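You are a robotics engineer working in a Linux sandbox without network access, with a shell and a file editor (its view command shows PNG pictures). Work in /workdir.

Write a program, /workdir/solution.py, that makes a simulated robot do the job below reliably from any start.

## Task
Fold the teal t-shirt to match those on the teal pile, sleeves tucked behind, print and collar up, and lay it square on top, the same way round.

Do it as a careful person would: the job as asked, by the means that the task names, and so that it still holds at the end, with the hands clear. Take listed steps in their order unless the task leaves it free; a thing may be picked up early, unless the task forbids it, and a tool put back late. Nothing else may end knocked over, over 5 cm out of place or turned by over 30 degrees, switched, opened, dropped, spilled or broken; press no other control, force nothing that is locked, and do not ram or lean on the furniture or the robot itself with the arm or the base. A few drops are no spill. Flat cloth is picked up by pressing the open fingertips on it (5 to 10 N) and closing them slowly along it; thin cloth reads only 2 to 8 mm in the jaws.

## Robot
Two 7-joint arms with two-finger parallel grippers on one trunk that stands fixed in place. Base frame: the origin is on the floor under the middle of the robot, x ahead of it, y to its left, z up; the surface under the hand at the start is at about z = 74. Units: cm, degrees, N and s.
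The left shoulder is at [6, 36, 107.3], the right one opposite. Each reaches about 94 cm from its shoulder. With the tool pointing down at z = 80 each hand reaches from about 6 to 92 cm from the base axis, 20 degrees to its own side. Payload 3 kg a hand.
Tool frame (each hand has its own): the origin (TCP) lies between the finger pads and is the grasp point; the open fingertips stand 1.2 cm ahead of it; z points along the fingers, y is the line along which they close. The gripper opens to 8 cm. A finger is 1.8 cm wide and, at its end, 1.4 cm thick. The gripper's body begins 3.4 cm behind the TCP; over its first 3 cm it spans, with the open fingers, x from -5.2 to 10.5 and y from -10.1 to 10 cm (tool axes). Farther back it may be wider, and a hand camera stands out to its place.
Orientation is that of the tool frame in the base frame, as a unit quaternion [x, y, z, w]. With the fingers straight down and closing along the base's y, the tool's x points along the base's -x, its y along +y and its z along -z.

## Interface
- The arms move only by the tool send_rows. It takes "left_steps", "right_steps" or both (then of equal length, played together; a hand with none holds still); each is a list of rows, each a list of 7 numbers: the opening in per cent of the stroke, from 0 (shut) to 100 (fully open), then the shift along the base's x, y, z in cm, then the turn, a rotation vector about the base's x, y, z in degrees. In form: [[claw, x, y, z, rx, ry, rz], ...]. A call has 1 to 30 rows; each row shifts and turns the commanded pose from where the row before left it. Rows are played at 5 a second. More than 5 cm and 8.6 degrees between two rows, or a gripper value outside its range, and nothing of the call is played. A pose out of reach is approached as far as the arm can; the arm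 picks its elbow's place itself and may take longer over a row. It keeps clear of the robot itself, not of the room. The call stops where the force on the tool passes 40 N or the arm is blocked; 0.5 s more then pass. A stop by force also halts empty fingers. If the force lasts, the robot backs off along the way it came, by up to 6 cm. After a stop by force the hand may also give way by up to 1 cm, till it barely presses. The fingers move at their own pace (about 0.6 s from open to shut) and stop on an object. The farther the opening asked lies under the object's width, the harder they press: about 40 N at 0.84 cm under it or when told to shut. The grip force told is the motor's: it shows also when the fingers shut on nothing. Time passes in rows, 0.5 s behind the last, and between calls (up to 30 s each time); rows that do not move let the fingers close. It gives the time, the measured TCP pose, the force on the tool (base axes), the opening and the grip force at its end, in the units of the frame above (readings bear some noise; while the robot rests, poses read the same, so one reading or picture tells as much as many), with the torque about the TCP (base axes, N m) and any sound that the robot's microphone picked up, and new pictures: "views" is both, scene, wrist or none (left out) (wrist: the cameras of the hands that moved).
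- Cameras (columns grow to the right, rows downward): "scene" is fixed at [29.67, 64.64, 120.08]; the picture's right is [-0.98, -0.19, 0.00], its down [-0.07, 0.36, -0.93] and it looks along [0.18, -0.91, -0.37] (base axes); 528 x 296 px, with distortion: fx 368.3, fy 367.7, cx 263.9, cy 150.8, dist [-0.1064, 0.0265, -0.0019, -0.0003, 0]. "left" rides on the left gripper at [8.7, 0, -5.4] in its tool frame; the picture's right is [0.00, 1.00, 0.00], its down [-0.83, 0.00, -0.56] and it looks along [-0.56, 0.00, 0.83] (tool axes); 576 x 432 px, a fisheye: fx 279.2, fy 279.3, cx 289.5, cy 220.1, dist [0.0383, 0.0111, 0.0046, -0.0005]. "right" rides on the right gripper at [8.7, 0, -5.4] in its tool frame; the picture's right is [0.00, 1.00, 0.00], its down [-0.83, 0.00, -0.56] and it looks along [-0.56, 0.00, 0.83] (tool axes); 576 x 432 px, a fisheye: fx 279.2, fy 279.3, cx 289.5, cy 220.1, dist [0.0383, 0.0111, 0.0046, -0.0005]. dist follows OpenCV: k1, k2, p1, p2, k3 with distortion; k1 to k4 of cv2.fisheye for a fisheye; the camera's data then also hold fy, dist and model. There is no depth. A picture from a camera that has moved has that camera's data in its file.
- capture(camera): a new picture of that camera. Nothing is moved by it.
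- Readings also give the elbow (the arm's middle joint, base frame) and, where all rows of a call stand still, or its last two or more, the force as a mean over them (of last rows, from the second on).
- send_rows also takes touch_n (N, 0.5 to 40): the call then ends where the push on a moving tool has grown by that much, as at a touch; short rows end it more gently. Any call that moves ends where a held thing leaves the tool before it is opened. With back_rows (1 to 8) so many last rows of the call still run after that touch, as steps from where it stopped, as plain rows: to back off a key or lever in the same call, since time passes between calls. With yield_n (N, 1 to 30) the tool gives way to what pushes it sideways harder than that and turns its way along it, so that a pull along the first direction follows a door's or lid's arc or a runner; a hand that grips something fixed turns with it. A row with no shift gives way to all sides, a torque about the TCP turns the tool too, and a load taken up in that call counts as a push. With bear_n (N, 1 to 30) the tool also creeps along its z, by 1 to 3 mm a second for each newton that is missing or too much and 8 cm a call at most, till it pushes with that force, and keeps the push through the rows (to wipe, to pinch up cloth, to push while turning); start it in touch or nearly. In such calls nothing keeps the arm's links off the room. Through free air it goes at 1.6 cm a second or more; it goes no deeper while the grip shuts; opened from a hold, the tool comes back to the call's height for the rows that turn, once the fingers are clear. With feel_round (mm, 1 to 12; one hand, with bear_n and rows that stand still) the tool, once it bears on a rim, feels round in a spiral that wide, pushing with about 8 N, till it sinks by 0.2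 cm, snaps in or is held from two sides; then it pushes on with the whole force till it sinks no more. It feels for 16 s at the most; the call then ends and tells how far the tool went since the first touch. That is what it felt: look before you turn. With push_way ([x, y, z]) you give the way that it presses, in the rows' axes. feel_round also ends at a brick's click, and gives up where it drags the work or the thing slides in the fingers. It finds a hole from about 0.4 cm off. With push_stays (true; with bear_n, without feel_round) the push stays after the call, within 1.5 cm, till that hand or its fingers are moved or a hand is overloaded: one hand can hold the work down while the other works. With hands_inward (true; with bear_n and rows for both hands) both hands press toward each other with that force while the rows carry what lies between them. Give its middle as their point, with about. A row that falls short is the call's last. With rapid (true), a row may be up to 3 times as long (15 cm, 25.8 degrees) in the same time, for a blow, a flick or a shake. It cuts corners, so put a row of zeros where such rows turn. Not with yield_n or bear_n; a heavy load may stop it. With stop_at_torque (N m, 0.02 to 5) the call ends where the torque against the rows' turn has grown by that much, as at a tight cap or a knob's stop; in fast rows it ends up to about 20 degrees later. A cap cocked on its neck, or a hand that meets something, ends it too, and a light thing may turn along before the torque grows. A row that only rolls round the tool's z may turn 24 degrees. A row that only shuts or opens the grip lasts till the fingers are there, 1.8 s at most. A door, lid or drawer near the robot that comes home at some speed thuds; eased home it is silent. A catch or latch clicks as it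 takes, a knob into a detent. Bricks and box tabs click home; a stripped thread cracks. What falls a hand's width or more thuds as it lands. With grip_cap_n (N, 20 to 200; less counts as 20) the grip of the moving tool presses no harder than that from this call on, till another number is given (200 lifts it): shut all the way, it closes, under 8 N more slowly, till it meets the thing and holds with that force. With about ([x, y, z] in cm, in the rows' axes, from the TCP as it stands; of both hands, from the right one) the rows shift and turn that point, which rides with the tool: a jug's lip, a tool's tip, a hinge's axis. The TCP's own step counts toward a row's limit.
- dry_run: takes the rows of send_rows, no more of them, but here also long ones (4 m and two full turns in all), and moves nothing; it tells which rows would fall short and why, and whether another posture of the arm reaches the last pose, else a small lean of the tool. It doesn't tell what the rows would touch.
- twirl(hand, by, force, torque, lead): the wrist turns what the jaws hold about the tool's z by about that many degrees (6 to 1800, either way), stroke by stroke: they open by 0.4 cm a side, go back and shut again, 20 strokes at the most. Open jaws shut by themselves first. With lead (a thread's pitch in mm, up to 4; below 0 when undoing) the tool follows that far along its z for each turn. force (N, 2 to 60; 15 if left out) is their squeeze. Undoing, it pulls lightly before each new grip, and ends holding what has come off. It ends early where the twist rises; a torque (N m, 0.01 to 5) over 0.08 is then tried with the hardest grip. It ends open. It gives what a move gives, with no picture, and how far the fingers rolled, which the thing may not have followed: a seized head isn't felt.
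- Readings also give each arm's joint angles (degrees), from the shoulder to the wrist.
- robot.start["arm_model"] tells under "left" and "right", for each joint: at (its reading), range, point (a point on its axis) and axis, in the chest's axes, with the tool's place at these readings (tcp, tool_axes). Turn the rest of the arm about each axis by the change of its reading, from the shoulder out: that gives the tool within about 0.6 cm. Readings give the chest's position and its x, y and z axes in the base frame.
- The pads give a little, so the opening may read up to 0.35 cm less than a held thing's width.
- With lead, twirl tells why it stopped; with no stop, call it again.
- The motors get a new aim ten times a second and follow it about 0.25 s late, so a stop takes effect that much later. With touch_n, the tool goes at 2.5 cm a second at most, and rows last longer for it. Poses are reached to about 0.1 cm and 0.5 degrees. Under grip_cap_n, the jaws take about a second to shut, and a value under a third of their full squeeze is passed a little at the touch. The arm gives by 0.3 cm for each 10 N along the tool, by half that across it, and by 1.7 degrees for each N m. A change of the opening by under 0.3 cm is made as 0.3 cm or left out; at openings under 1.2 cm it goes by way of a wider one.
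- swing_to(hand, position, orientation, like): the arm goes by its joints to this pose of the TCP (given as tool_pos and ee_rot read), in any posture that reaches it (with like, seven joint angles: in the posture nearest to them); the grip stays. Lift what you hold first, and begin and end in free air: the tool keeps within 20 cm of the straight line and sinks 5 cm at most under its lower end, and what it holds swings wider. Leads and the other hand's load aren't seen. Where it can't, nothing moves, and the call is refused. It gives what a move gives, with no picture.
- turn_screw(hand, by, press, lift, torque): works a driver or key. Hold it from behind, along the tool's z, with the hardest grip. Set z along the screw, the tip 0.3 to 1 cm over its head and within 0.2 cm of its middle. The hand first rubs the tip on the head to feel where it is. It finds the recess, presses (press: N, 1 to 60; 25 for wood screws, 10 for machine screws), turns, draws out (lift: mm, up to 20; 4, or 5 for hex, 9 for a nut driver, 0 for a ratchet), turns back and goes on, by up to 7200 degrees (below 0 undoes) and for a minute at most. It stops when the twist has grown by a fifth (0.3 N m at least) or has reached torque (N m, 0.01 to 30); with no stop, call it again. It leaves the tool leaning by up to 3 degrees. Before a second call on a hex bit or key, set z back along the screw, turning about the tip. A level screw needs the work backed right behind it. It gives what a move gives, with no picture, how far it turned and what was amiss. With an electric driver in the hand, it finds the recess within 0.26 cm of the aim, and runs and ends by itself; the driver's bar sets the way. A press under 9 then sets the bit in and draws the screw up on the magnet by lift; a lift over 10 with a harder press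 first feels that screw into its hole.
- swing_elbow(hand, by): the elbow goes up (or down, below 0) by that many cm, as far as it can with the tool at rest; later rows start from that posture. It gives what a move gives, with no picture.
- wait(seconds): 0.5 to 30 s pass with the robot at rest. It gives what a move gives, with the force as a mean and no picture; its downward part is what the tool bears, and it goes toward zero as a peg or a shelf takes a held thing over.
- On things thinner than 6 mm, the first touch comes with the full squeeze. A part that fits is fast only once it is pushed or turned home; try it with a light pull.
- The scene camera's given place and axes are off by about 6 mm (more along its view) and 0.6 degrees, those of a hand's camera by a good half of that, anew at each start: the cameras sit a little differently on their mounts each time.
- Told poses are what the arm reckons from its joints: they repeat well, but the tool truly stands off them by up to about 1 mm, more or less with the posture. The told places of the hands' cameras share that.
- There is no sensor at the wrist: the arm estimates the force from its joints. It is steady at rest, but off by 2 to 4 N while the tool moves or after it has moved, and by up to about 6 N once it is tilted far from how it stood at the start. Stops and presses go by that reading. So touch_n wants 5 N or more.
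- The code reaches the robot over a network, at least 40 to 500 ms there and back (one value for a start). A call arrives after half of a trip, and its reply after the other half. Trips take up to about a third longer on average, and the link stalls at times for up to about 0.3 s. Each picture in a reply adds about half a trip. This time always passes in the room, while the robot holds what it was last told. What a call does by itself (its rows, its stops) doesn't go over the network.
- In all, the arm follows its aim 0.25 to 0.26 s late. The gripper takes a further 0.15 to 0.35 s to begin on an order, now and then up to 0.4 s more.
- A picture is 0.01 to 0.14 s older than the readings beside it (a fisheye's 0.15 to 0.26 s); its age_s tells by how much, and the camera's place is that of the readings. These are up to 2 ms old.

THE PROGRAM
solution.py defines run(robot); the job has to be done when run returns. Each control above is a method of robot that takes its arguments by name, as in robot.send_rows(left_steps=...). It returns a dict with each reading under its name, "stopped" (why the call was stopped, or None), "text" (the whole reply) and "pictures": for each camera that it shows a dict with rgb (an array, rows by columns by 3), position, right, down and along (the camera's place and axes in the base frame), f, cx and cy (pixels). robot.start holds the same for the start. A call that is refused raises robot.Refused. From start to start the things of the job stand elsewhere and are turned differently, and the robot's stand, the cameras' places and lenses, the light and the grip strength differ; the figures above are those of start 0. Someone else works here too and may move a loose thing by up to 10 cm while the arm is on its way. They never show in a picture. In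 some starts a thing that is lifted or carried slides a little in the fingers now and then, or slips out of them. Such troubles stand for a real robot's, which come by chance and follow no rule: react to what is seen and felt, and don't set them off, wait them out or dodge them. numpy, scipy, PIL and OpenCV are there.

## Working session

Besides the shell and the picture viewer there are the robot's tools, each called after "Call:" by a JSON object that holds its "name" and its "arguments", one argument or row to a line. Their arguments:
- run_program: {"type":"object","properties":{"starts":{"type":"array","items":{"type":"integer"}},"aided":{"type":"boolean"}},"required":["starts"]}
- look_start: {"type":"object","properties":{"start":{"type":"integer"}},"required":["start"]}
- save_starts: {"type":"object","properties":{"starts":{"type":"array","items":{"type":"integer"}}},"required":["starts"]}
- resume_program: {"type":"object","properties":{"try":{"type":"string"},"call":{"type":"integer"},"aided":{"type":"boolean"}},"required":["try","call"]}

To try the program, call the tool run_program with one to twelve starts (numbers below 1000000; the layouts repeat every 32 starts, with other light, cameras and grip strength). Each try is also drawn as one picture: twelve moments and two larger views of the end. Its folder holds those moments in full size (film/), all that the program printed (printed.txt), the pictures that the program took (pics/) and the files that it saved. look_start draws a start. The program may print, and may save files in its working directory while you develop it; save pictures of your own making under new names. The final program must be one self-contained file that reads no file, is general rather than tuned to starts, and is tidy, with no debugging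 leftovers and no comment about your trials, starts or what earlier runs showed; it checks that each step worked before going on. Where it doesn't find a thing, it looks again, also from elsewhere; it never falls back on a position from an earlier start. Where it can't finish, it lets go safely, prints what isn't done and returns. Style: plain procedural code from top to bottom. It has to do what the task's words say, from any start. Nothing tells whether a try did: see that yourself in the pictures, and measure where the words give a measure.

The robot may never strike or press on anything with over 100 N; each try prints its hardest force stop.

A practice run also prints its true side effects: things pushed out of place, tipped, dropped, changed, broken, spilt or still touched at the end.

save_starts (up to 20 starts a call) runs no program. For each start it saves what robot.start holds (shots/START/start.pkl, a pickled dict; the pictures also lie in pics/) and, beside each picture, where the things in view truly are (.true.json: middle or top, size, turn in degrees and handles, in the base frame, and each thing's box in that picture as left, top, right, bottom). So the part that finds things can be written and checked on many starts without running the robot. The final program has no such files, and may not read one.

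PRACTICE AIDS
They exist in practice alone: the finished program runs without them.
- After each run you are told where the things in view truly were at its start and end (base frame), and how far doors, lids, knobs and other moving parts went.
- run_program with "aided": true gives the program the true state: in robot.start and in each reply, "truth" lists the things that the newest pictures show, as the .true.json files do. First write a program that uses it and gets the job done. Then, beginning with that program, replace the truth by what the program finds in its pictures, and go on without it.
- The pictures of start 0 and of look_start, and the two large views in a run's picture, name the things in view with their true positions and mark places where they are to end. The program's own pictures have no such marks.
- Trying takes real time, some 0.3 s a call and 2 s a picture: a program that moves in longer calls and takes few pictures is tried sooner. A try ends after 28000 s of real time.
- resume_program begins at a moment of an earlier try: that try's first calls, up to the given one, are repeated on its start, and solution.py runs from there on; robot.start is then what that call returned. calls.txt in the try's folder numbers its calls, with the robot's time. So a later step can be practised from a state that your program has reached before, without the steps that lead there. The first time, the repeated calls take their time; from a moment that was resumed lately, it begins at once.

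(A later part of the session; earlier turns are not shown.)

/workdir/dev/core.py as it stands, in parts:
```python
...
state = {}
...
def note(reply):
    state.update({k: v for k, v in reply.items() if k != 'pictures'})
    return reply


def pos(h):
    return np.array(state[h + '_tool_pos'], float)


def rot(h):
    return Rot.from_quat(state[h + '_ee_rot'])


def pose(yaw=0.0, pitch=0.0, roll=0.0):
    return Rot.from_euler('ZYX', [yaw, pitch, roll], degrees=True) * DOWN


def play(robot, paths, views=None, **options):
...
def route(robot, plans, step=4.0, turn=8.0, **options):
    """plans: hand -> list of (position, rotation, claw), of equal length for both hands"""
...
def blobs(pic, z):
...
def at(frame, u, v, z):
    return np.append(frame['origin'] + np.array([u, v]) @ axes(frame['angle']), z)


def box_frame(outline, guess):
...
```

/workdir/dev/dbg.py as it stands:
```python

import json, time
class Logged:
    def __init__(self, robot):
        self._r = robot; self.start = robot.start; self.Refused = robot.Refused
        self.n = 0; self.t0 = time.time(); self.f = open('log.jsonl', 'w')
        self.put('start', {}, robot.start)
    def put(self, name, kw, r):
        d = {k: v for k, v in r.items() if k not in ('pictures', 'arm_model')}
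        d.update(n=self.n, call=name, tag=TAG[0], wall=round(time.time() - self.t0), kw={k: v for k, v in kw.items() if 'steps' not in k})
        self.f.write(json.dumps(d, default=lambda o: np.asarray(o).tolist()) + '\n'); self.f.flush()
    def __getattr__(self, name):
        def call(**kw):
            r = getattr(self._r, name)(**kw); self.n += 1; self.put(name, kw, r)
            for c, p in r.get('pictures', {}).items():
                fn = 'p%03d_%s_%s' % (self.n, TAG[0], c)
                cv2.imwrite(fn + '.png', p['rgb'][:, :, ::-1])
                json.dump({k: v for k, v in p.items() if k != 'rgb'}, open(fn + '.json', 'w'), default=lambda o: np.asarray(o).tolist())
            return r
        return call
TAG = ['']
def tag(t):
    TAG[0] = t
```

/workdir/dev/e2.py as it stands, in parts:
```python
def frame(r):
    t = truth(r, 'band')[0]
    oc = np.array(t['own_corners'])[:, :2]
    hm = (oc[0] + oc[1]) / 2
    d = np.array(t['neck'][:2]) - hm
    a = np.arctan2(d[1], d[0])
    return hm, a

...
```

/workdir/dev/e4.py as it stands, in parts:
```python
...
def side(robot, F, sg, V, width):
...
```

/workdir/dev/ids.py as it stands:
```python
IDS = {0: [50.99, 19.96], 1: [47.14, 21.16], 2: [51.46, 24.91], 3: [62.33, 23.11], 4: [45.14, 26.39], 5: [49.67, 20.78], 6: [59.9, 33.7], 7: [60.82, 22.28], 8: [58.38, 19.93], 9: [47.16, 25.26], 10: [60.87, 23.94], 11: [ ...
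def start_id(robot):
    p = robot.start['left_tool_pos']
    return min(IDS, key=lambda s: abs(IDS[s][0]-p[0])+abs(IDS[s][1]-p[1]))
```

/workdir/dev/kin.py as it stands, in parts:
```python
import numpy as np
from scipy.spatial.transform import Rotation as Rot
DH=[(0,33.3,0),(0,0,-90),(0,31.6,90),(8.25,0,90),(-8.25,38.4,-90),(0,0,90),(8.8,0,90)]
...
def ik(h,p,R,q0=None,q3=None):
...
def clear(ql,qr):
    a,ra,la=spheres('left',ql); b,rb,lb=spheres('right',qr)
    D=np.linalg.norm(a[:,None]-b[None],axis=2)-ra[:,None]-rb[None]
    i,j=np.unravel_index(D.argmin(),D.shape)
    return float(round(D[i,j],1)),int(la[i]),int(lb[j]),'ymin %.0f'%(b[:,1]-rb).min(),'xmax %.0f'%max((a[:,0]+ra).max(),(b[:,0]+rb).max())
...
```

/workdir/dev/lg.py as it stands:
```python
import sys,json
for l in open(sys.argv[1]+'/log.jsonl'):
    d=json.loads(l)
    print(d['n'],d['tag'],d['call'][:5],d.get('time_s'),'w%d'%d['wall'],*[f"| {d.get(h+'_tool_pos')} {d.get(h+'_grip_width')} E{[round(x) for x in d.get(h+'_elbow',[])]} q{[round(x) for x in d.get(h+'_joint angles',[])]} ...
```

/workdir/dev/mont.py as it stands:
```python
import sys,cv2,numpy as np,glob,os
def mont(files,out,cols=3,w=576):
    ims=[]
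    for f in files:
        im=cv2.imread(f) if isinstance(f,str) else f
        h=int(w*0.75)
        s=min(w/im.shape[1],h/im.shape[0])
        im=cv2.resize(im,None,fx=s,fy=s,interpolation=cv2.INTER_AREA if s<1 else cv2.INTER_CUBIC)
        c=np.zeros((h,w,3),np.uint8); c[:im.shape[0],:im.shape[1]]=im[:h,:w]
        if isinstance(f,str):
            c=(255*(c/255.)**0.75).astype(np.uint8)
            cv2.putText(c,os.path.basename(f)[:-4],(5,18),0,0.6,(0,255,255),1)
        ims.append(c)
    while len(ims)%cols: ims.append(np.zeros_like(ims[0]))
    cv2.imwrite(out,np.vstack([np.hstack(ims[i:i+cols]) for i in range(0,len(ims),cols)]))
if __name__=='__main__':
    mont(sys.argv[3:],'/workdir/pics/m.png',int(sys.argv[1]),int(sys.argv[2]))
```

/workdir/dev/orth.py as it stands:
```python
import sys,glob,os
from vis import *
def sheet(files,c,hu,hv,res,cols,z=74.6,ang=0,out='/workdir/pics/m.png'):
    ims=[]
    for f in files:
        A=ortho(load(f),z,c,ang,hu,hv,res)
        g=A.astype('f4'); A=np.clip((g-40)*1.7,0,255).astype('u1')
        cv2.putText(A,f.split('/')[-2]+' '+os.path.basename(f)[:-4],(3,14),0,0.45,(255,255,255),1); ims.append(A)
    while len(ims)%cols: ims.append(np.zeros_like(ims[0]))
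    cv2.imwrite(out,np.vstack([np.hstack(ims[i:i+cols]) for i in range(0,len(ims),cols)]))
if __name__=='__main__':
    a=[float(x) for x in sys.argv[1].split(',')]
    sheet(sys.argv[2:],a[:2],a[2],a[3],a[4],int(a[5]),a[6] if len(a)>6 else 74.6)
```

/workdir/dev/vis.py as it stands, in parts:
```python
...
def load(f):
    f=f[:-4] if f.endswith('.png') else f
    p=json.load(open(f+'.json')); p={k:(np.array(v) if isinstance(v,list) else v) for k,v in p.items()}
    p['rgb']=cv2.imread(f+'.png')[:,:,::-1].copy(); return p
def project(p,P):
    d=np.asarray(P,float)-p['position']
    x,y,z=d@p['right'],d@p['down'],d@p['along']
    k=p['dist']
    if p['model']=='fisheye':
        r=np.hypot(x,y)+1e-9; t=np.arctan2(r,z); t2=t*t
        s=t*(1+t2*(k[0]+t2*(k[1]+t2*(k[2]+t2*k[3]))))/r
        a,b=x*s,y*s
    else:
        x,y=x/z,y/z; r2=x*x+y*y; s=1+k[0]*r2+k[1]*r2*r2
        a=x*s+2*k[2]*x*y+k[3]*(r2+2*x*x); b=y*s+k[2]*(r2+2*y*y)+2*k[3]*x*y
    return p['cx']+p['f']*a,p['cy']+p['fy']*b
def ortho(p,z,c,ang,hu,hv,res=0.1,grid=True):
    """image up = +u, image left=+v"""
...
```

View /workdir/pics/m.png

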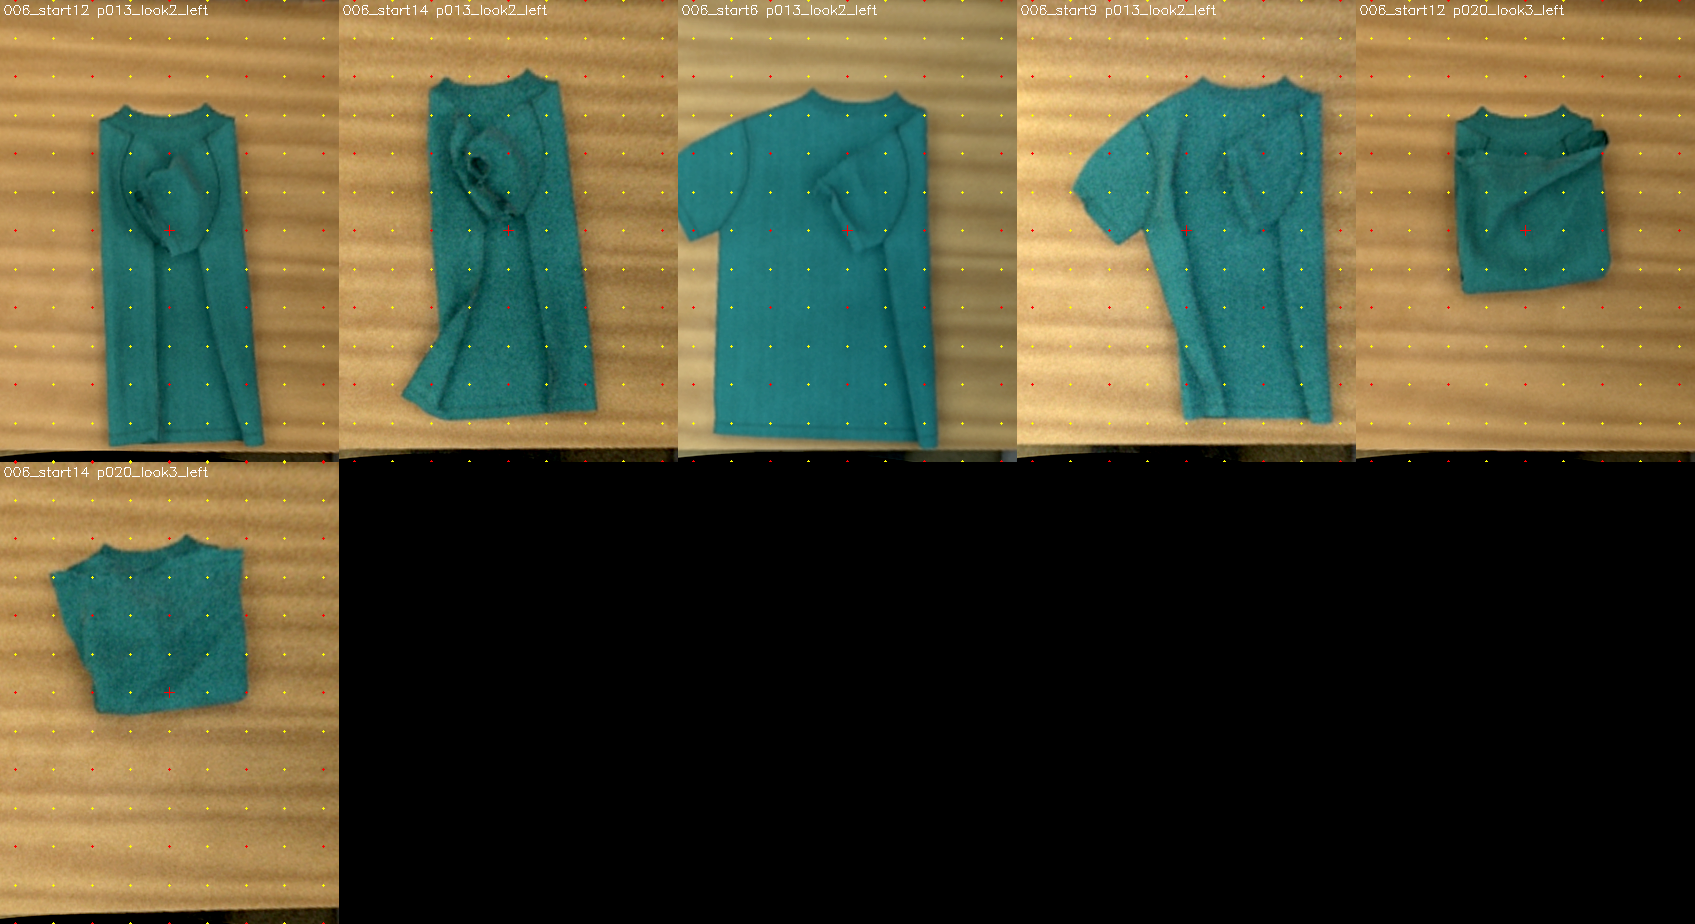

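```bash
cd /workdir/dev; cat > e6.py <<'E'
HOME = {'left': (np.array([50., 14, 121]), pose(0, 10), 100), 'right': (np.array([48., -30, 116]), pose(0, 10), 100)}
def fr(f):
    return ' '.join('%s=%s' % (k, np.round(v, 1)) for k, v in f.items() if k not in ('points', 'tips'))
def shove(robot, a, ya, b, yb, z, force, cl=100):
    h = 'right'
    route(robot, {h: [(np.append(a, z + 12), pose(ya), cl), (np.append(a, z + 2.5), pose(ya), cl)]})
    play(robot, {h: [(pos(h), rot(h), cl)] * 8}, bear_n=force, views='wrist')
    print('press', pos(h), state['right_wrist_force'])
    p = pos(h)
    n = int(max(abs(yb - ya) / 6.5, np.linalg.norm(b - a) / 0.8, 3)) + 1
    play(robot, {h: [(p + np.append(b - a, 0) * k / n, pose(ya + (yb - ya) * k / n), cl) for k in range(1, n + 1)]}, bear_n=force, views='wrist')
    print('done', pos(h), state['right_wrist_force'])
    route(robot, {h: [(pos(h) + [0, 0, 2], None, cl), (pos(h) + [0, 0, 14], None, cl)]})
def run(robot):
    robot = Logged(robot)
    r = note(robot.start)
    b = blobs(r['pictures']['left'], 75.2)
    F = box_frame(min(b, key=lambda o: np.linalg.norm(o.mean(0) - [55, 5])), 0); print(fr(F))
    c = at(F, F['length'] / 2 - 0.5, 0, 0)[:2]
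    tag('twist')
    route(robot, {'left': [(np.array([45., 36, 118]), pose(0, 0, -25), 100)]})
    shove(robot, c, -90, np.array([50., -5]), 90, 75, 4)
    tag('look')
    route(robot, {'right': [(np.array([50., -12, 104]), pose(0, 20), 100)]}, views='both')
    tag('twist2')
    shove(robot, np.array([50., -5]), 0, np.array([56., 0]), 20, 75, 2.5)
    tag('look')
    route(robot, {'right': [(np.array([50., -12, 104]), pose(0, 20), 100)]}, views='both')
E
cat core.py dbg.py ids.py e6.py > ../solution.py
```

```text
(no output)
```

Call:
{"name": "resume_program", "arguments": {
  "try": "006_start12",
  "call": 20
}}

```text
start 12: the program ran to its end; ended at 110 s after 11 calls; force stops 0; side effects: none; picture: runs/008_start12/film.png
truly, at the start (base frame, cm): teal band t-shirt middle [48.7, 5.1, 74.2], its own corners (two of the hem, then the upper outer ends) [[26.1, -12.2, 74.2], [25.1, 21.1, 74.2], [59.4, 30.7, 74.3], [60.9, -19.7, 74.3]], the middle of its top edge [69.0, 5.7, 74.2], 100% lying open; cleaning caddy middle [45.5, 49.0, 75.3], turned -90.0 degrees; folded teal t-shirt middle [43.9, -39.9, 77.1], turned -79.0 degrees; folded teal t-shirt middle [45.0, -38.6, 75.0], turned -82.0 degrees
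truly, at the end (base frame, cm): teal band t-shirt middle [53.8, -3.1, 75.2], its own corners (two of the hem, then the upper outer ends) [[46.2, 6.2, 76.5], [46.7, -8.0, 74.9], [53.8, -0.6, 75.3], [50.0, -6.8, 75.4]], the middle of its top edge [41.2, -1.0, 74.2], 30% lying open; folded teal t-shirt middle [43.9, -39.9, 77.1], turned -79.0 degrees; folded teal t-shirt middle [45.0, -38.6, 75.0], turned -82.0 degrees
origin=[44.6  3.8] angle=3.1 width=18.8 length=23.1 taper=-0.6
press [55.59  4.44 76.76] [0.1, -0.5, 2.1]
done [50.   -5.01 76.09] [-0.7, 1.1, 4.0]
press [50.01 -4.99 76.92] [1.8, -1.1, 1.0]
done [56.04 -0.   76.39] [-0.2, -1.1, 1.1]
```

```bash
cd /workdir/dev; ls ../runs/008_start12; python3 mont.py 4 450 ../runs/008_start12/p*right.png; cp ../pics/m.png ../pics/m1.png; python3 orth.py 52,-2,20,20,0.08,3,75 ../runs/006_start12/p020_look3_left.png ../runs/008_start12/p*look_right.png
```

```text
calls.txt
film
film.png
log.jsonl
p003_twist_right.json
p003_twist_right.png
p004_twist_right.json
p004_twist_right.png
p006_look_right.json
p006_look_right.png
p006_look_scene.json
p006_look_scene.png
p008_twist2_right.json
p008_twist2_right.png
p009_twist2_right.json
p009_twist2_right.png
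p011_look_right.json
p011_look_right.png
p011_look_scene.json
p011_look_scene.png
pics
printed.txt
solution.py
```

View /workdir/pics/m.png

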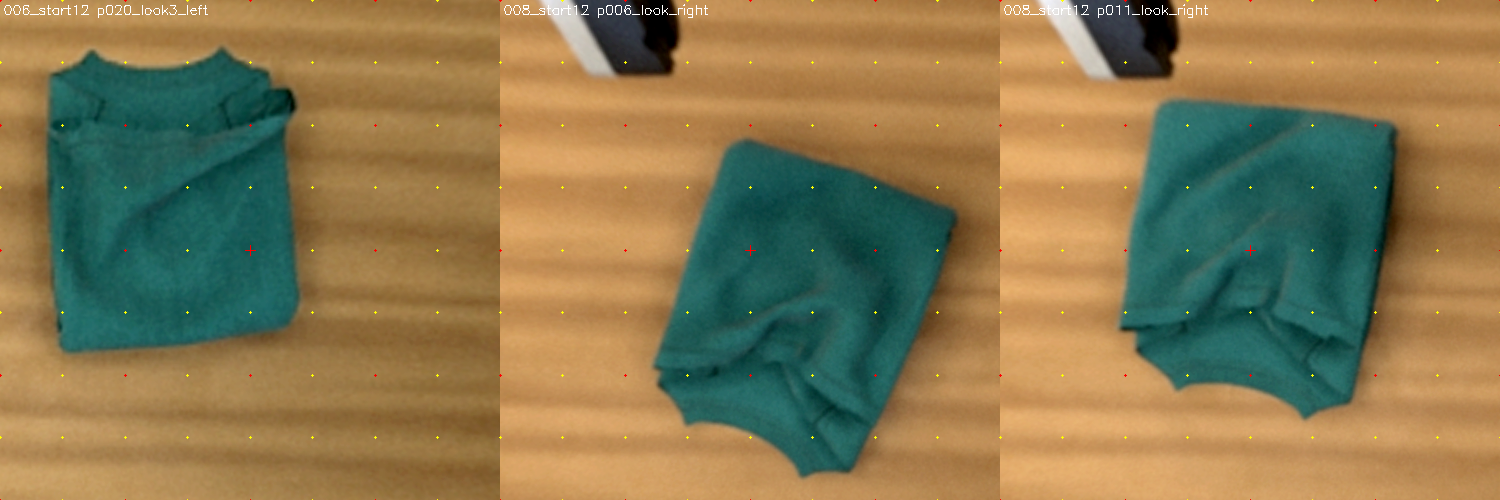

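```bash
cd /workdir/dev; cat > piles.py <<'E'
import json,glob,numpy as np
def truth(s):
    T={}
    for f in glob.glob(f'/workdir/shots/{s}/pics/*.true.json'):
        for t in json.load(open(f))['things']:
            n=t['name']
            if n.startswith('folded'): n='top' if t['centre'][2]>76 else 'low'
            T[n]=t
    return T
if __name__=='__main__':
  for s in range(16):
    T=truth(s); t=T['top']; c=np.array(t['centre'][:2]); a=np.radians(t['yaw']+90)
    u=np.array([np.cos(a),np.sin(a)]); v=np.array([-u[1],u[0]])
    d=[np.linalg.norm(c+u*k+v*7.5-[6,36]) for k in (10.5,0,-10)]
    sh=T['teal band t-shirt']
    print(s,c,t['yaw']+90,np.round(d),'near-right',(c-10*u-7.5*v).round(),'shirt',sh['centre'][:2],sh['neck'][:2],[ (k,x['centre'][:2]) for k,x in T.items() if k not in('top','low','teal band t-shirt')])
E
python3 piles.py; python3 - <<'E'
import sys; sys.path.insert(0,'/workdir/dev')
from vis import *
ims=[]
for s in range(16):
    p=load(f'/workdir/shots/{s}/pics/000_right')
    A=ortho(p,74,(52,-38),0,40,32,0.22)
    cv2.putText(A,str(s),(3,14),0,0.6,(255,255,255),1); ims.append(A)
cv2.imwrite('/workdir/pics/m.png',np.vstack([np.hstack(ims[i:i+6]+[ims[0]*0]*(6-len(ims[i:i+6]))) for i in range(0,16,6)]))
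E
```

```text
0 [ 47.7 -47.4] 18.0 [88. 86. 85.] near-right [ 41. -58.] shirt [52.3, 1.8] [72.4, 4.8] [('cleaning caddy', [45.5, 44.0])]
1 [ 50.7 -40.5] 25.0 [83. 81. 81.] near-right [ 45. -52.] shirt [57.4, 4.4] [77.6, 2.2] [('cleaning caddy', [45.5, 49.0])]
2 [ 44.  -42.3] -7.0 [87. 81. 75.] near-right [ 33. -49.] shirt [54.9, 1.9] [74.9, -1.2] [('cleaning caddy', [45.6, 49.0])]
3 [ 43.5 -38.2] -13.0 [85. 78. 71.] near-right [ 32. -43.] shirt [53.7, 6.5] [73.3, 11.6] [('cleaning caddy', [45.5, 49.0])]
4 [ 51.9 -34.7] -16.0 [88. 80. 72.] near-right [ 40. -39.] shirt [59.2, 11.0] [78.5, 5.0] [('cleaning caddy', [50.5, 54.0])]
5 [ 40.5 -34.1] -2.0 [78. 72. 67.] near-right [ 30. -41.] shirt [55.9, 3.4] [75.5, 8.4] [('cleaning caddy', [45.6, 49.0])]
6 [ 52.2 -35.4] 6.0 [84. 78. 74.] near-right [ 43. -44.] shirt [48.8, 5.6] [69.1, 5.0] [('cleaning caddy', [45.5, 54.0])]
7 [ 43.4 -36.1] -9.0 [82. 75. 69.] near-right [ 32. -42.] shirt [55.0, 4.9] [75.1, 2.0] [('cleaning caddy', [45.5, 49.0])]
8 [ 42.8 -37. ] -24.0 [86. 77. 69.] near-right [ 31. -40.] shirt [54.3, 1.5] [74.3, -2.0] [('cleaning caddy', [45.6, 49.0])]
9 [ 39.2 -33.1] 7.0 [74. 70. 67.] near-right [ 30. -42.] shirt [50.8, -2.1] [71.1, -2.5] [('cleaning caddy', [45.5, 49.0])]
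10 [ 38.8 -37. ] 4.0 [78. 73. 70.] near-right [ 29. -45.] shirt [53.9, 6.6] [73.7, 2.3] [('cleaning caddy', [45.5, 49.0])]
11 [ 43.8 -38. ] 8.0 [80. 76. 73.] near-right [ 35. -47.] shirt [52.3, 6.1] [72.6, 7.0] [('cleaning caddy', [45.5, 49.0])]
12 [ 43.9 -39.9] 11.0 [81. 78. 75.] near-right [ 36. -49.] shirt [48.7, 5.1] [69.0, 5.7] [('cleaning caddy', [45.5, 49.0])]
13 [ 52.  -49.9] 10.0 [94. 90. 87.] near-right [ 43. -59.] shirt [53.0, 0.6] [73.3, 0.3] [('cleaning caddy', [50.6, 44.0])]
14 [ 39.3 -38.9] 9.0 [78. 75. 73.] near-right [ 31. -48.] shirt [51.4, 3.6] [71.7, 4.3] [('cleaning caddy', [45.5, 49.0])]
15 [ 44.1 -34.3] -9.0 [81. 74. 68.] near-right [ 33. -40.] shirt [52.6, 9.0] [72.8, 11.1] [('cleaning caddy', [45.6, 54.0])]
```

View /workdir/pics/m.png

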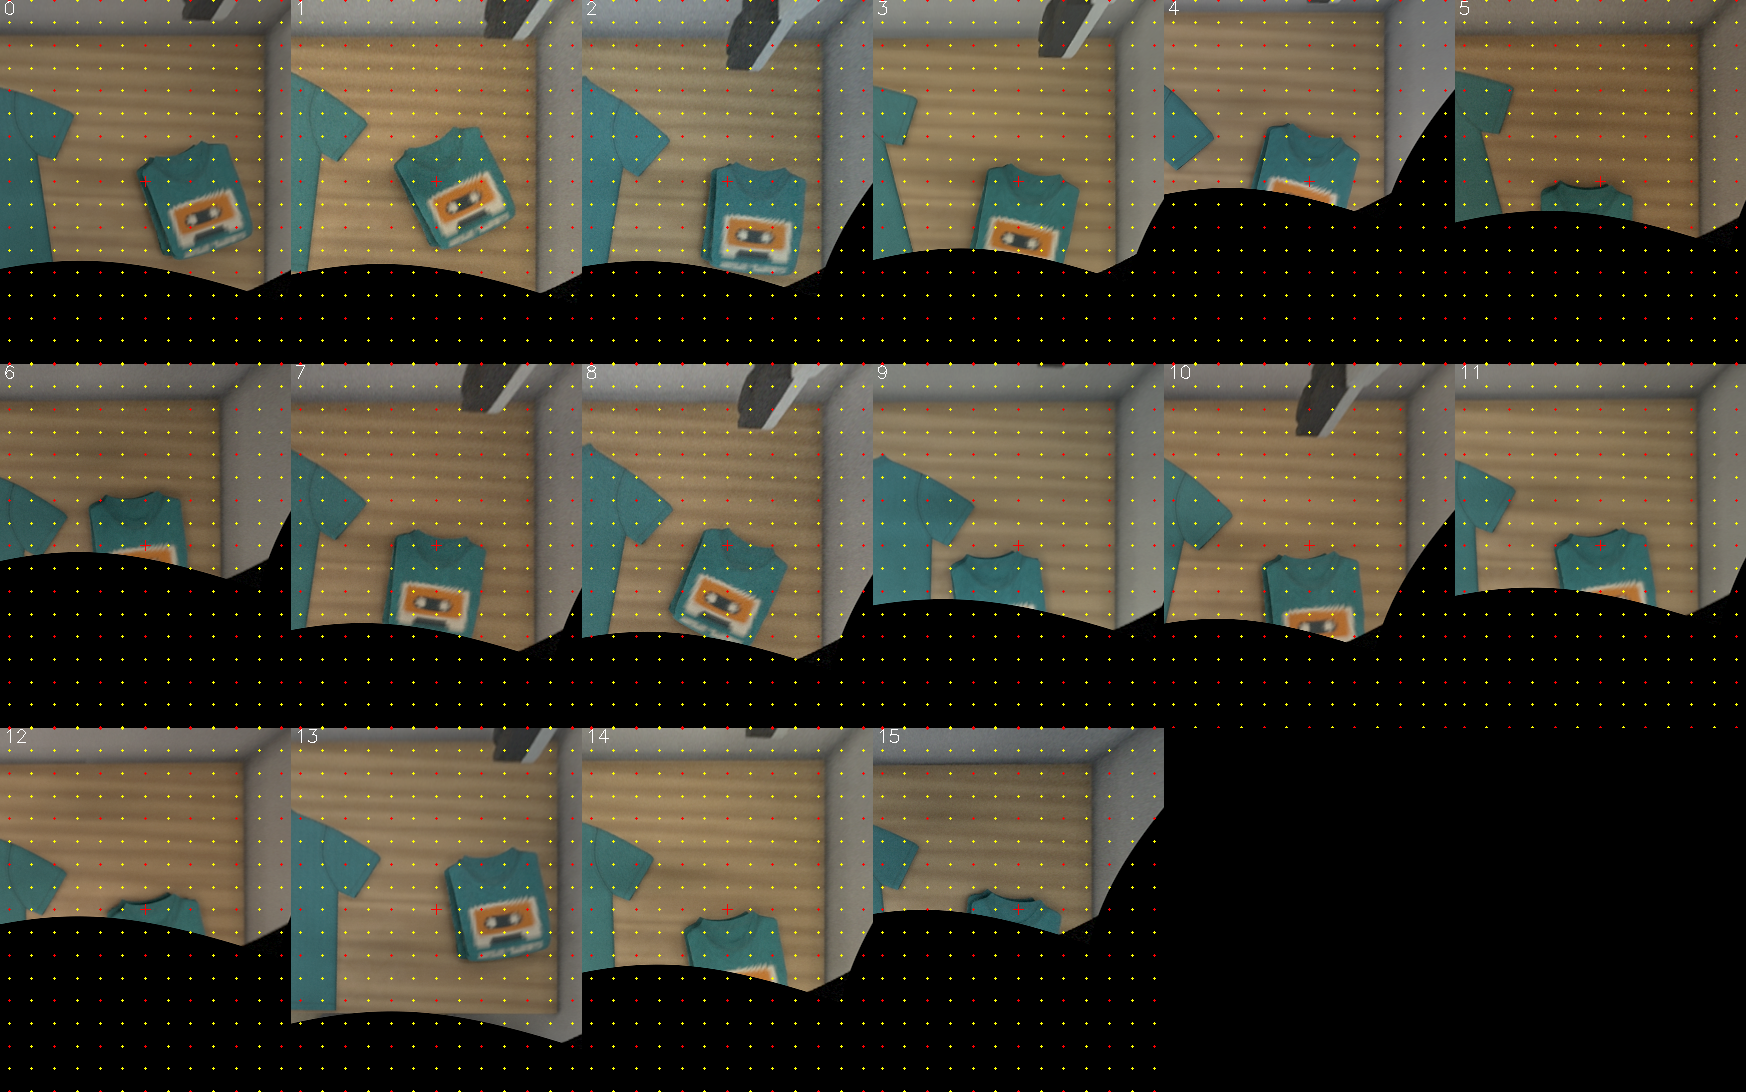

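```bash
cd /workdir/dev; cat > t_k.py <<'E'
from kin import *
from core import pose
def chk(name,c,ang,z,pl,pr,hv=7.3,rl=0,rr=0):
    a=np.radians(ang); v=np.array([-np.sin(a),np.cos(a),0]); c=np.array([*c,z])
    ql,el=ik('left',c+v*hv,pose(ang-90,pl,rl),[30,10,5,130,0,40,-60]); qr,er=ik('right',c-v*hv,pose(ang-90,pr,rr),[25,10,5,130,0,40,110])
    print(name,(pl,pr),'err %.1f %.1f'%(el,er),clear(ql,qr),ql.round(),qr.round())
for pl,pr in ((-12,0),(-12,10),(-12,20)):
    chk('hem',(28,5),0,75.7,pl,pr)
    chk('hem15',(30,5),15,75.7,pl,pr)
    chk('hem-15',(30,5),-15,75.7,pl,pr)
    chk('mid',(48,5),0,90,pl,pr)
    chk('col',(66,5),0,77,pl,pr)
    chk('pick',(60,-12),0,76,pl,pr)
for pl,pr in ((-12,0),(-30,0)):
    chk('p0far',(57.7,-44.2),18,100,pl,pr)
    chk('p0near',(38.2,-50.5),18,81,pl,pr)
    chk('p8far',(52.4,-41.3),-24,100,pl,pr)
    chk('p8near',(33.7,-33),-24,81,pl,pr)
    chk('p10near',(28.8,-37.7),4,81,pl,pr)
E
python3 t_k.py; python3 lg.py ../runs/006_start12 | sed -n 14,21p | cut -c1-220
```

```text
hem (-12, 0) err 0.0 0.0 (-1.4, 5, 5, 'ymin -43', 'xmax 38') [ -1.  29.  49. 166.  43. -19. -89.] [ 79.  23. -14. 150.  37.   9. 119.]
hem15 (-12, 0) err 0.0 0.0 (1.7, 8, 8, 'ymin -46', 'xmax 42') [  9.  27.  39. 168.  28. -22. -59.] [ 60.  23.  -5. 148.  12.   9. 119.]
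hem-15 (-12, 0) err 0.0 0.0 (-1.6, 5, 5, 'ymin -43', 'xmax 42') [   5.   24.   39.  160.   44.   -6. -108.] [100.  28. -31. 147.  58.  16. 119.]
mid (-12, 0) err 0.0 0.2 (-0.2, 5, 5, 'ymin -44', 'xmax 58') [ 23.   4.   6. 144.  22.  28. -81.] [ 70.  15. -31. 129.  13.  38. 119.]
col (-12, 0) err 0.0 0.0 (-0.7, 5, 5, 'ymin -48', 'xmax 76') [ 14.  42.   7. 106.  15.  29. -84.] [ 30.  49.  -0.  92.   0.  40. 119.]
pick (-12, 0) err 0.0 0.0 (0.3, 5, 5, 'ymin -49', 'xmax 70') [ 28.  47.   8. 100.   9.  27. -64.] [ 17.  35.   0. 122.  -0.  24. 107.]
hem (-12, 10) err 0.0 0.0 (2.1, 5, 5, 'ymin -48', 'xmax 38') [ -1.  29.  49. 166.  43. -19. -89.] [ 38.  24.  22. 155.  28.  -7. 119.]
hem15 (-12, 10) err 0.0 0.0 (2.7, 8, 8, 'ymin -48', 'xmax 42') [  9.  27.  39. 168.  28. -22. -59.] [ 32.  25.  20. 151.  17.  -0. 108.]
hem-15 (-12, 10) err 0.0 0.0 (1.1, 5, 5, 'ymin -47', 'xmax 42') [   5.   24.   39.  160.   44.   -6. -108.] [ 43.  25.  21. 153.  48.  -9. 119.]
mid (-12, 10) err 0.0 0.0 (2.7, 8, 8, 'ymin -49', 'xmax 58') [ 23.   4.   6. 144.  22.  28. -81.] [ 28.  12.  10. 134.  12.  29. 117.]
col (-12, 10) err 0.0 0.0 (1.0, 5, 5, 'ymin -49', 'xmax 76') [ 14.  42.   7. 106.  15.  29. -84.] [ 23.  47.   6.  96.   8.  32. 110.]
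pick (-12, 10) err 0.0 0.0 (1.4, 5, 5, 'ymin -49', 'xmax 70') [ 28.  47.   8. 100.   9.  27. -64.] [ 10.  35.   7. 123.  17.  21.  90.]
hem (-12, 20) err 0.0 0.0 (0.4, 5, 5, 'ymin -49', 'xmax 39') [ -1.  29.  49. 166.  43. -19. -89.] [  4.  40.  53. 155.  45. -24.  90.]
hem15 (-12, 20) err 0.0 0.0 (4.2, 8, 8, 'ymin -49', 'xmax 43') [  9.  27.  39. 168.  28. -22. -59.] [  9.  33.  44. 149.  51.  -7.  69.]
hem-15 (-12, 20) err 0.0 0.0 (3.9, 5, 5, 'ymin -49', 'xmax 42') [   5.   24.   39.  160.   44.   -6. -108.] [ 13.  38.  46. 156.  37. -29. 117.]
mid (-12, 20) err 0.0 0.0 (2.9, 5, 5, 'ymin -49', 'xmax 58') [ 23.   4.   6. 144.  22.  28. -81.] [ 24.  11.  14. 136.  33.  24.  98.]
col (-12, 20) err 0.0 0.0 (2.3, 5, 5, 'ymin -49', 'xmax 76') [ 14.  42.   7. 106.  15.  29. -84.] [17. 47. 12. 99. 20. 28. 97.]
pick (-12, 20) err 0.0 0.0 (4.1, 5, 5, 'ymin -49', 'xmax 70') [ 28.  47.   8. 100.   9.  27. -64.] [  1.  36.  15. 123.  32.  21.  73.]
p0far (-12, 0) err 4.3 0.0 (2.2, 6, 5, 'ymin -57', 'xmax 70') [ 53.  60.   5.  40.  -1.  66. -16.] [ -4.   7. -12. 121.   2.  52.  55.]
p0near (-12, 0) err 0.7 0.0 (-1.4, 6, 5, 'ymin -63', 'xmax 50') [69. 85.  2. 20. -1. 62. -3.] [-15.  11. -15. 154.  11.  15.  32.]
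p8far (-12, 0) err 4.1 0.0 (3.3, 5, 5, 'ymin -54', 'xmax 63') [ 48.  60.  12.  40.  -1.  73. -60.] [ -4. -11. -11. 143.  -3.  49. 101.]
p8near (-12, 0) err 0.0 9.0 (0.4, 8, 8, 'ymin -49', 'xmax 47') [ 50.  44.  14.  98.   1.  32. -55.] [ -9.  -7.   0. 174.   1.   5. 105.]
p10near (-12, 0) err 0.0 9.0 (1.2, 6, 5, 'ymin -52', 'xmax 46') [ 63.  43.   8. 100.  -5.  26. -13.] [-19.  -7.  -4. 174.  -5.   5.  68.]
p0far (-30, 0) err 0.0 0.0 (3.5, 8, 8, 'ymin -57', 'xmax 70') [ 52.  60.   6.  45.   6.  46. -21.] [ -4.   7. -12. 121.   2.  52.  55.]
p0near (-30, 0) err 0.0 0.0 (3.5, 8, 8, 'ymin -63', 'xmax 50') [69. 66.  0. 64.  3. 20. -6.] [-15.  11. -15. 154.  11.  15.  32.]
p8far (-30, 0) err 1.6 0.0 (4.3, 8, 8, 'ymin -54', 'xmax 66') [ 39.  64.  29.  40.   1.  65. -65.] [ -4. -11. -11. 143.  -3.  49. 101.]
p8near (-30, 0) err 0.0 9.0 (2.7, 8, 8, 'ymin -49', 'xmax 48') [ 39.  45.  25. 104.  25.  19. -82.] [ -9.  -7.   0. 174.   1.   5. 105.]
p10near (-30, 0) err 0.0 9.0 (5.0, 5, 2, 'ymin -52', 'xmax 46') [ 60.  43.  14. 110.  16.  -1. -34.] [-19.  -7.  -4. 174.  -5.   5.  68.]
13 look2 send_ 48.1 w151 | [50.01, 14.03, 120.97] 8.0 E[10, 34, 140] q[18, -7, 6, 104, 5, 91, 24] | [48.03, -30.0, 116.03] 8.0 E[4, -37, 140] q[12, -18, -4, 123, 0, 85, 8] 
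14 half send_ 53.9 w155 | [24.95, 10.71, 76.7] 2.95 E[21, 26, 135] q[18, 21, 40, 168, 39, -14, -70] | [25.85, -4.68, 76.61] 2.98 E[17, -21, 134] q[43, 20, 22, 157, 49, -4, -80] 
15 half send_ 57.5 w174 | [26.2, 10.79, 76.09] 0.2 E[21, 26, 134] q[19, 22, 37, 166, 38, -14, -72] | [27.11, -4.64, 75.79] 0.3 E[18, -21, 134] q[42, 22, 21, 156, 48, -4, -80]  the left forearm leant on something, up to 1
16 half send_ 61.4 w190 | [44.56, 11.89, 90.27] 0.2 E[13, 32, 139] q[2, 0, 30, 149, 14, 27, -68] | [45.5, -3.34, 90.24] 0.29 E[15, -27, 137] q[48, 8, -9, 138, 15, 30, -67]  the left forearm leant on something, up to 17 N
17 half send_ 65.5 w207 | [62.39, 13.05, 77.88] 0.2 E[31, 32, 127] q[4, 38, 17, 115, -6, 25, -64] | [63.47, -2.43, 77.95] 0.29 E[29, -20, 124] q[38, 44, -8, 101, 24, 34, -82] 
18 half send_ 69.1 w224 | [64.36, 13.2, 81.83] 2.79 E[31, 32, 129] q[3, 35, 18, 112, -5, 31, -65] | [65.44, -2.26, 81.88] 2.79 E[28, -21, 126] q[37, 42, -9, 98, 21, 39, -80] 
19 half send_ 72.7 w228 | [50.56, 29.19, 105.91] 8.0 E[5, 33, 140] q[-11, -17, 17, 139, 15, 57, -90] | [51.57, -18.44, 106.0] 8.0 E[9, -37, 140] q[37, -11, -17, 133, 5, 55, -77] 
20 look3 send_ 76.2 w232 | [50.0, 13.91, 121.01] 8.0 E[9, 32, 140] q[-16, -8, 38, 104, 9, 92, 21] | [47.95, -30.03, 115.97] 8.0 E[4, -38, 140] q[19, -18, -10, 123, -2, 85, 10] 
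```

```bash
cd /workdir/dev; cat > c2.py <<'E'
import cv2
import numpy as np
from scipy.spatial.transform import Rotation

TABLE = 74.0
TIP = 1.2
HANDS = ('left', 'right')
SIGN = {'left': 1, 'right': -1}
DOWN = Rotation.from_quat([0, 1, 0, 0])
CELL = 0.15
GRID = np.stack(np.meshgrid(np.arange(14, 98, CELL), np.arange(-74, 50, CELL)), -1)
readings = {}
aim = {}


class Trouble(Exception):
    pass


# Moving. A pose is [x, y, z of the fingertips, yaw, pitch, roll, opening in cm].

def attitude(pose):
    return Rotation.from_euler('ZYX', pose[3:6], degrees=True) * DOWN


def tcp(pose):
    return pose[:3] - attitude(pose).apply([0, 0, TIP])


def note(reply):
    readings.update(reply)
    for hand in HANDS:
        turn = Rotation.from_quat(readings[hand + '_ee_rot'])
        angles = (turn * DOWN.inv()).as_euler('ZYX', degrees=True)
        old = aim.get(hand, [0, 0, 0, 0, 0, 0, 8.0])
        angles[0] = old[3] + (angles[0] - old[3] + 180) % 360 - 180
        aim[hand] = np.r_[readings[hand + '_tool_pos'] + turn.apply([0, 0, TIP]), angles, old[6]]
    return reply


def play(robot, paths, views=None, **options):
    count = len(next(iter(paths.values())))
    for first in range(0, count, 30):
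        for hand, path in paths.items():
            rows = []
            for pose in path[first:first + 30]:
                turn = (attitude(pose) * attitude(aim[hand]).inv()).as_rotvec(degrees=True)
                rows.append(np.r_[np.clip(pose[6] * 12.5, 0, 100), tcp(pose) - tcp(aim[hand]), turn].tolist())
                aim[hand] = pose
            options[hand + '_steps'] = rows
        if views and first + 30 >= count:
            options['views'] = views
        reply = note(robot.send_rows(**options))
        if reply['stopped']:
            raise Trouble(reply['stopped'])
    return reply


def move(robot, plans, step=4.0, views=None):
    """Takes the hands together through their lists of poses, along straight lines."""
    paths = {hand: [aim[hand]] for hand in plans}
    for goals in zip(*plans.values()):
        legs = [(path, path[-1], goal) for path, goal in zip(paths.values(), goals)]
        count = 1 + int(max(max(np.linalg.norm(tcp(b) - tcp(a)) / step, np.linalg.norm((b - a)[3:6]) / 7) for _, a, b in legs))
        for path, a, b in legs:
            path += [np.r_[(a + (b - a) * k / count)[:6], b[6]] for k in range(1, count + 1)]
    reply = play(robot, {hand: path[1:] for hand, path in paths.items()}, views)
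    for hand, path in paths.items():
        if np.linalg.norm(aim[hand][:3] - path[-1][:3]) > 1.5:
            raise Trouble('the %s hand fell short of its goal' % hand)
    return reply


def changed(pose, shift=(0, 0, 0), opening=None):
    return np.r_[pose[:3] + shift, pose[3:6], pose[6] if opening is None else opening]


# Seeing. A frame has its origin in the middle of the near edge; u runs along it, v to the left.

def axes(angle):
    c, s = np.cos(np.radians(angle)), np.sin(np.radians(angle))
    return np.array([[c, s], [-s, c]])


def at(frame, u, v, z):
    return np.r_[frame['origin'] + np.array([u, v]) @ axes(frame['angle']), z]


def local(frame, points):
    return (points - frame['origin']) @ axes(frame['angle']).T


def top_view(picture, z, grid=GRID):
    d = np.dstack([grid, np.full(grid.shape[:2], z)]) - picture['position']
    x, y = d @ picture['right'], d @ picture['down']
    r = np.hypot(x, y) + 1e-9
    t = np.arctan2(r, d @ picture['along'])
    scale = t * np.polyval([*picture['dist'][::-1], 1], t * t) / r
    columns, rows = picture['cx'] + picture['f'] * x * scale, picture['cy'] + picture['fy'] * y * scale
    smooth = cv2.GaussianBlur(picture['rgb'].astype(np.float32), (0, 0), 0.7)
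    return cv2.remap(smooth, columns.astype(np.float32), rows.astype(np.float32), cv2.INTER_LINEAR)


def tealness(image):
    cool = (image[..., 1] + image[..., 2]) / 2
    return (cool - image[..., 0]) / (cool + image[..., 0] + 8)


def teal_outlines(picture, z):
    image = top_view(picture, z)
    teal = tealness(image)
    green = (image[..., 1] - image[..., 2]) / (image[..., 1] + image[..., 2] + 8)
    cloth, wood = teal > 0.18, teal < -0.08
    if not cloth.any() or not wood.any():
        return []
    mask = (teal > 0.58 * np.median(teal[cloth]) + 0.42 * np.median(teal[wood])) & (green < np.median(green[cloth]) + 0.1)
    mask = cv2.morphologyEx(mask.astype(np.uint8), cv2.MORPH_OPEN, np.ones((3, 3), np.uint8))
    contours = cv2.findContours(mask, cv2.RETR_EXTERNAL, cv2.CHAIN_APPROX_NONE)[0]
    outlines = [GRID[c[:, 0, 1], c[:, 0, 0]].astype(np.float32) for c in contours]
    return sorted((o for o in outlines if cv2.contourArea(o) > 100), key=cv2.contourArea, reverse=True)


def filled(outline, thin=1):
    mask = np.zeros(GRID.shape[:2], np.uint8)
    cv2.fillPoly(mask, [np.round((outline - GRID[0, 0]) / CELL).astype(np.int32)], 1)
    return GRID[::thin, ::thin][mask[::thin, ::thin] > 0]


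def box_frame(outline, angle, part=(0.1, 0.8)):
    """Fits a frame to the two long sides of an outline, over that part of its length."""
    points = filled(outline)
    for _ in range(4):
        p = points @ axes(angle).T
        near, far = p[:, 0].min(), p[:, 0].max()
        u = near + (far - near) * np.linspace(*part, 24)
        cuts = [p[abs(p[:, 0] - a) < CELL, 1] for a in u]
        sides = [np.array([side(cut) for cut in cuts]) for side in (np.max, np.min)]
        slopes = [np.median((v[8:] - v[:-8]) / (u[8:] - u[:-8])) for v in sides]
        angle += np.degrees(np.arctan(np.mean(slopes)))
    left, right = np.median(sides, axis=1)
    cuts = [p[abs(p[:, 1] - v) < CELL, 0].min() for v in right + (left - right) * np.linspace(0.1, 0.9, 17)]
    frame = dict(origin=np.array([np.median(cuts), (left + right) / 2]) @ axes(angle), angle=angle, outline=outline)
    frame.update(width=left - right, length=far - np.median(cuts), taper=(slopes[0] - slopes[1]) * (far - near))
    return frame


def shirt_frame(outline):
    """The open shirt is symmetric, and its sleeves lie nearer to the collar than to the hem."""
    p = outline[::4] - filled(outline, 3).mean(0)
    tree = cKDTree(p)
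    angle = min(range(180), key=lambda a: tree.query((p @ axes(a).T * [1, -1]) @ axes(a))[0].mean())
    q = p @ axes(angle).T
    if q[np.argmax(abs(q[:, 1])), 0] < 0:
        angle -= 180
    return box_frame(outline, angle, (0.05, 0.48))
E
sed -i 's/^from scipy.spatial.transform import Rotation/from scipy.spatial import cKDTree\nfrom scipy.spatial.transform import Rotation/' c2.py
cat > t_p.py <<'E'
from c2 import *
from vis import load
import glob,time
from piles import truth
def fr(f): return ' '.join('%s=%s' % (k, np.round(v, 1)) for k, v in f.items() if k not in ('outline',))
for f in sorted(glob.glob('../runs/00[56]*/p001*left.png')):
    s=int(f.split('start')[1].split('/')[0]); T=truth(s)['teal band t-shirt']; c=np.array(T['own_corners'])[:,:2]; h=c[:2].mean(0); e=c[1]-c[0]
    t=time.time(); F=shirt_frame(teal_outlines(load(f),74.3)[0]); print(s,fr(F),'true',h,np.degrees(np.arctan2(-e[0],e[1])).round(1),round(time.time()-t,2))
    T=truth(s)['top']
    o=min(teal_outlines(load(f.replace('left','right')),77.3),key=lambda o:o[:,1].mean()); o=cv2.convexHull(o)[:,0]
    a=(cv2.minAreaRect(o)[2]+45)%90-45
    P=box_frame(o,a); print('   ',fr(P),at(P,P['length']/2,0,0).round(1),T['centre'],T['yaw']+90)
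E
python3 t_p.py; python3 mont.py 3 600 ../runs/007_start12/p*scene.png
```

```text
0 origin=[29.4 -1.4] angle=8.9 width=32.8 length=44.5 taper=-0.2 true [29.4 -1.6] 8.3 0.12
    origin=[ 37.1 -50.2] angle=18.4 width=18.5 length=21.3 taper=0.0 [ 47.2 -46.8   0. ] [47.7, -47.4, 77.1] 18.0
12 origin=[24.7  4.2] angle=1.3 width=32.7 length=44.0 taper=-0.0 true [25.6   4.45] 1.7 0.07
    origin=[ 32.9 -41.8] angle=10.8 width=18.0 length=21.1 taper=0.6 [ 43.2 -39.8   0. ] [43.9, -39.9, 77.1] 11.0
14 origin=[27.3  2.4] angle=2.5 width=33.2 length=44.8 taper=-0.0 true [28.25  2.9 ] 1.9 0.08
    origin=[ 28.9 -40.4] angle=8.9 width=18.2 length=21.5 taper=0.6 [ 39.5 -38.7   0. ] [39.3, -38.9, 77.1] 9.0
6 origin=[24.9  5.5] angle=-1.6 width=33.3 length=45.1 taper=-0.5 true [25.65  6.35] -1.9 0.07
    origin=[ 41.  -36.3] angle=5.9 width=17.9 length=20.9 taper=0.6 [ 51.4 -35.3   0. ] [52.2, -35.4, 77.1] 6.0
9 origin=[27.9 -2.1] angle=-1.3 width=32.8 length=44.2 taper=-0.0 true [27.7  -1.65] -1.0 0.07
    origin=[ 28.4 -34.4] angle=6.2 width=17.8 length=21.2 taper=0.9 [ 38.9 -33.2   0. ] [39.2, -33.1, 77.1] 7.0
```

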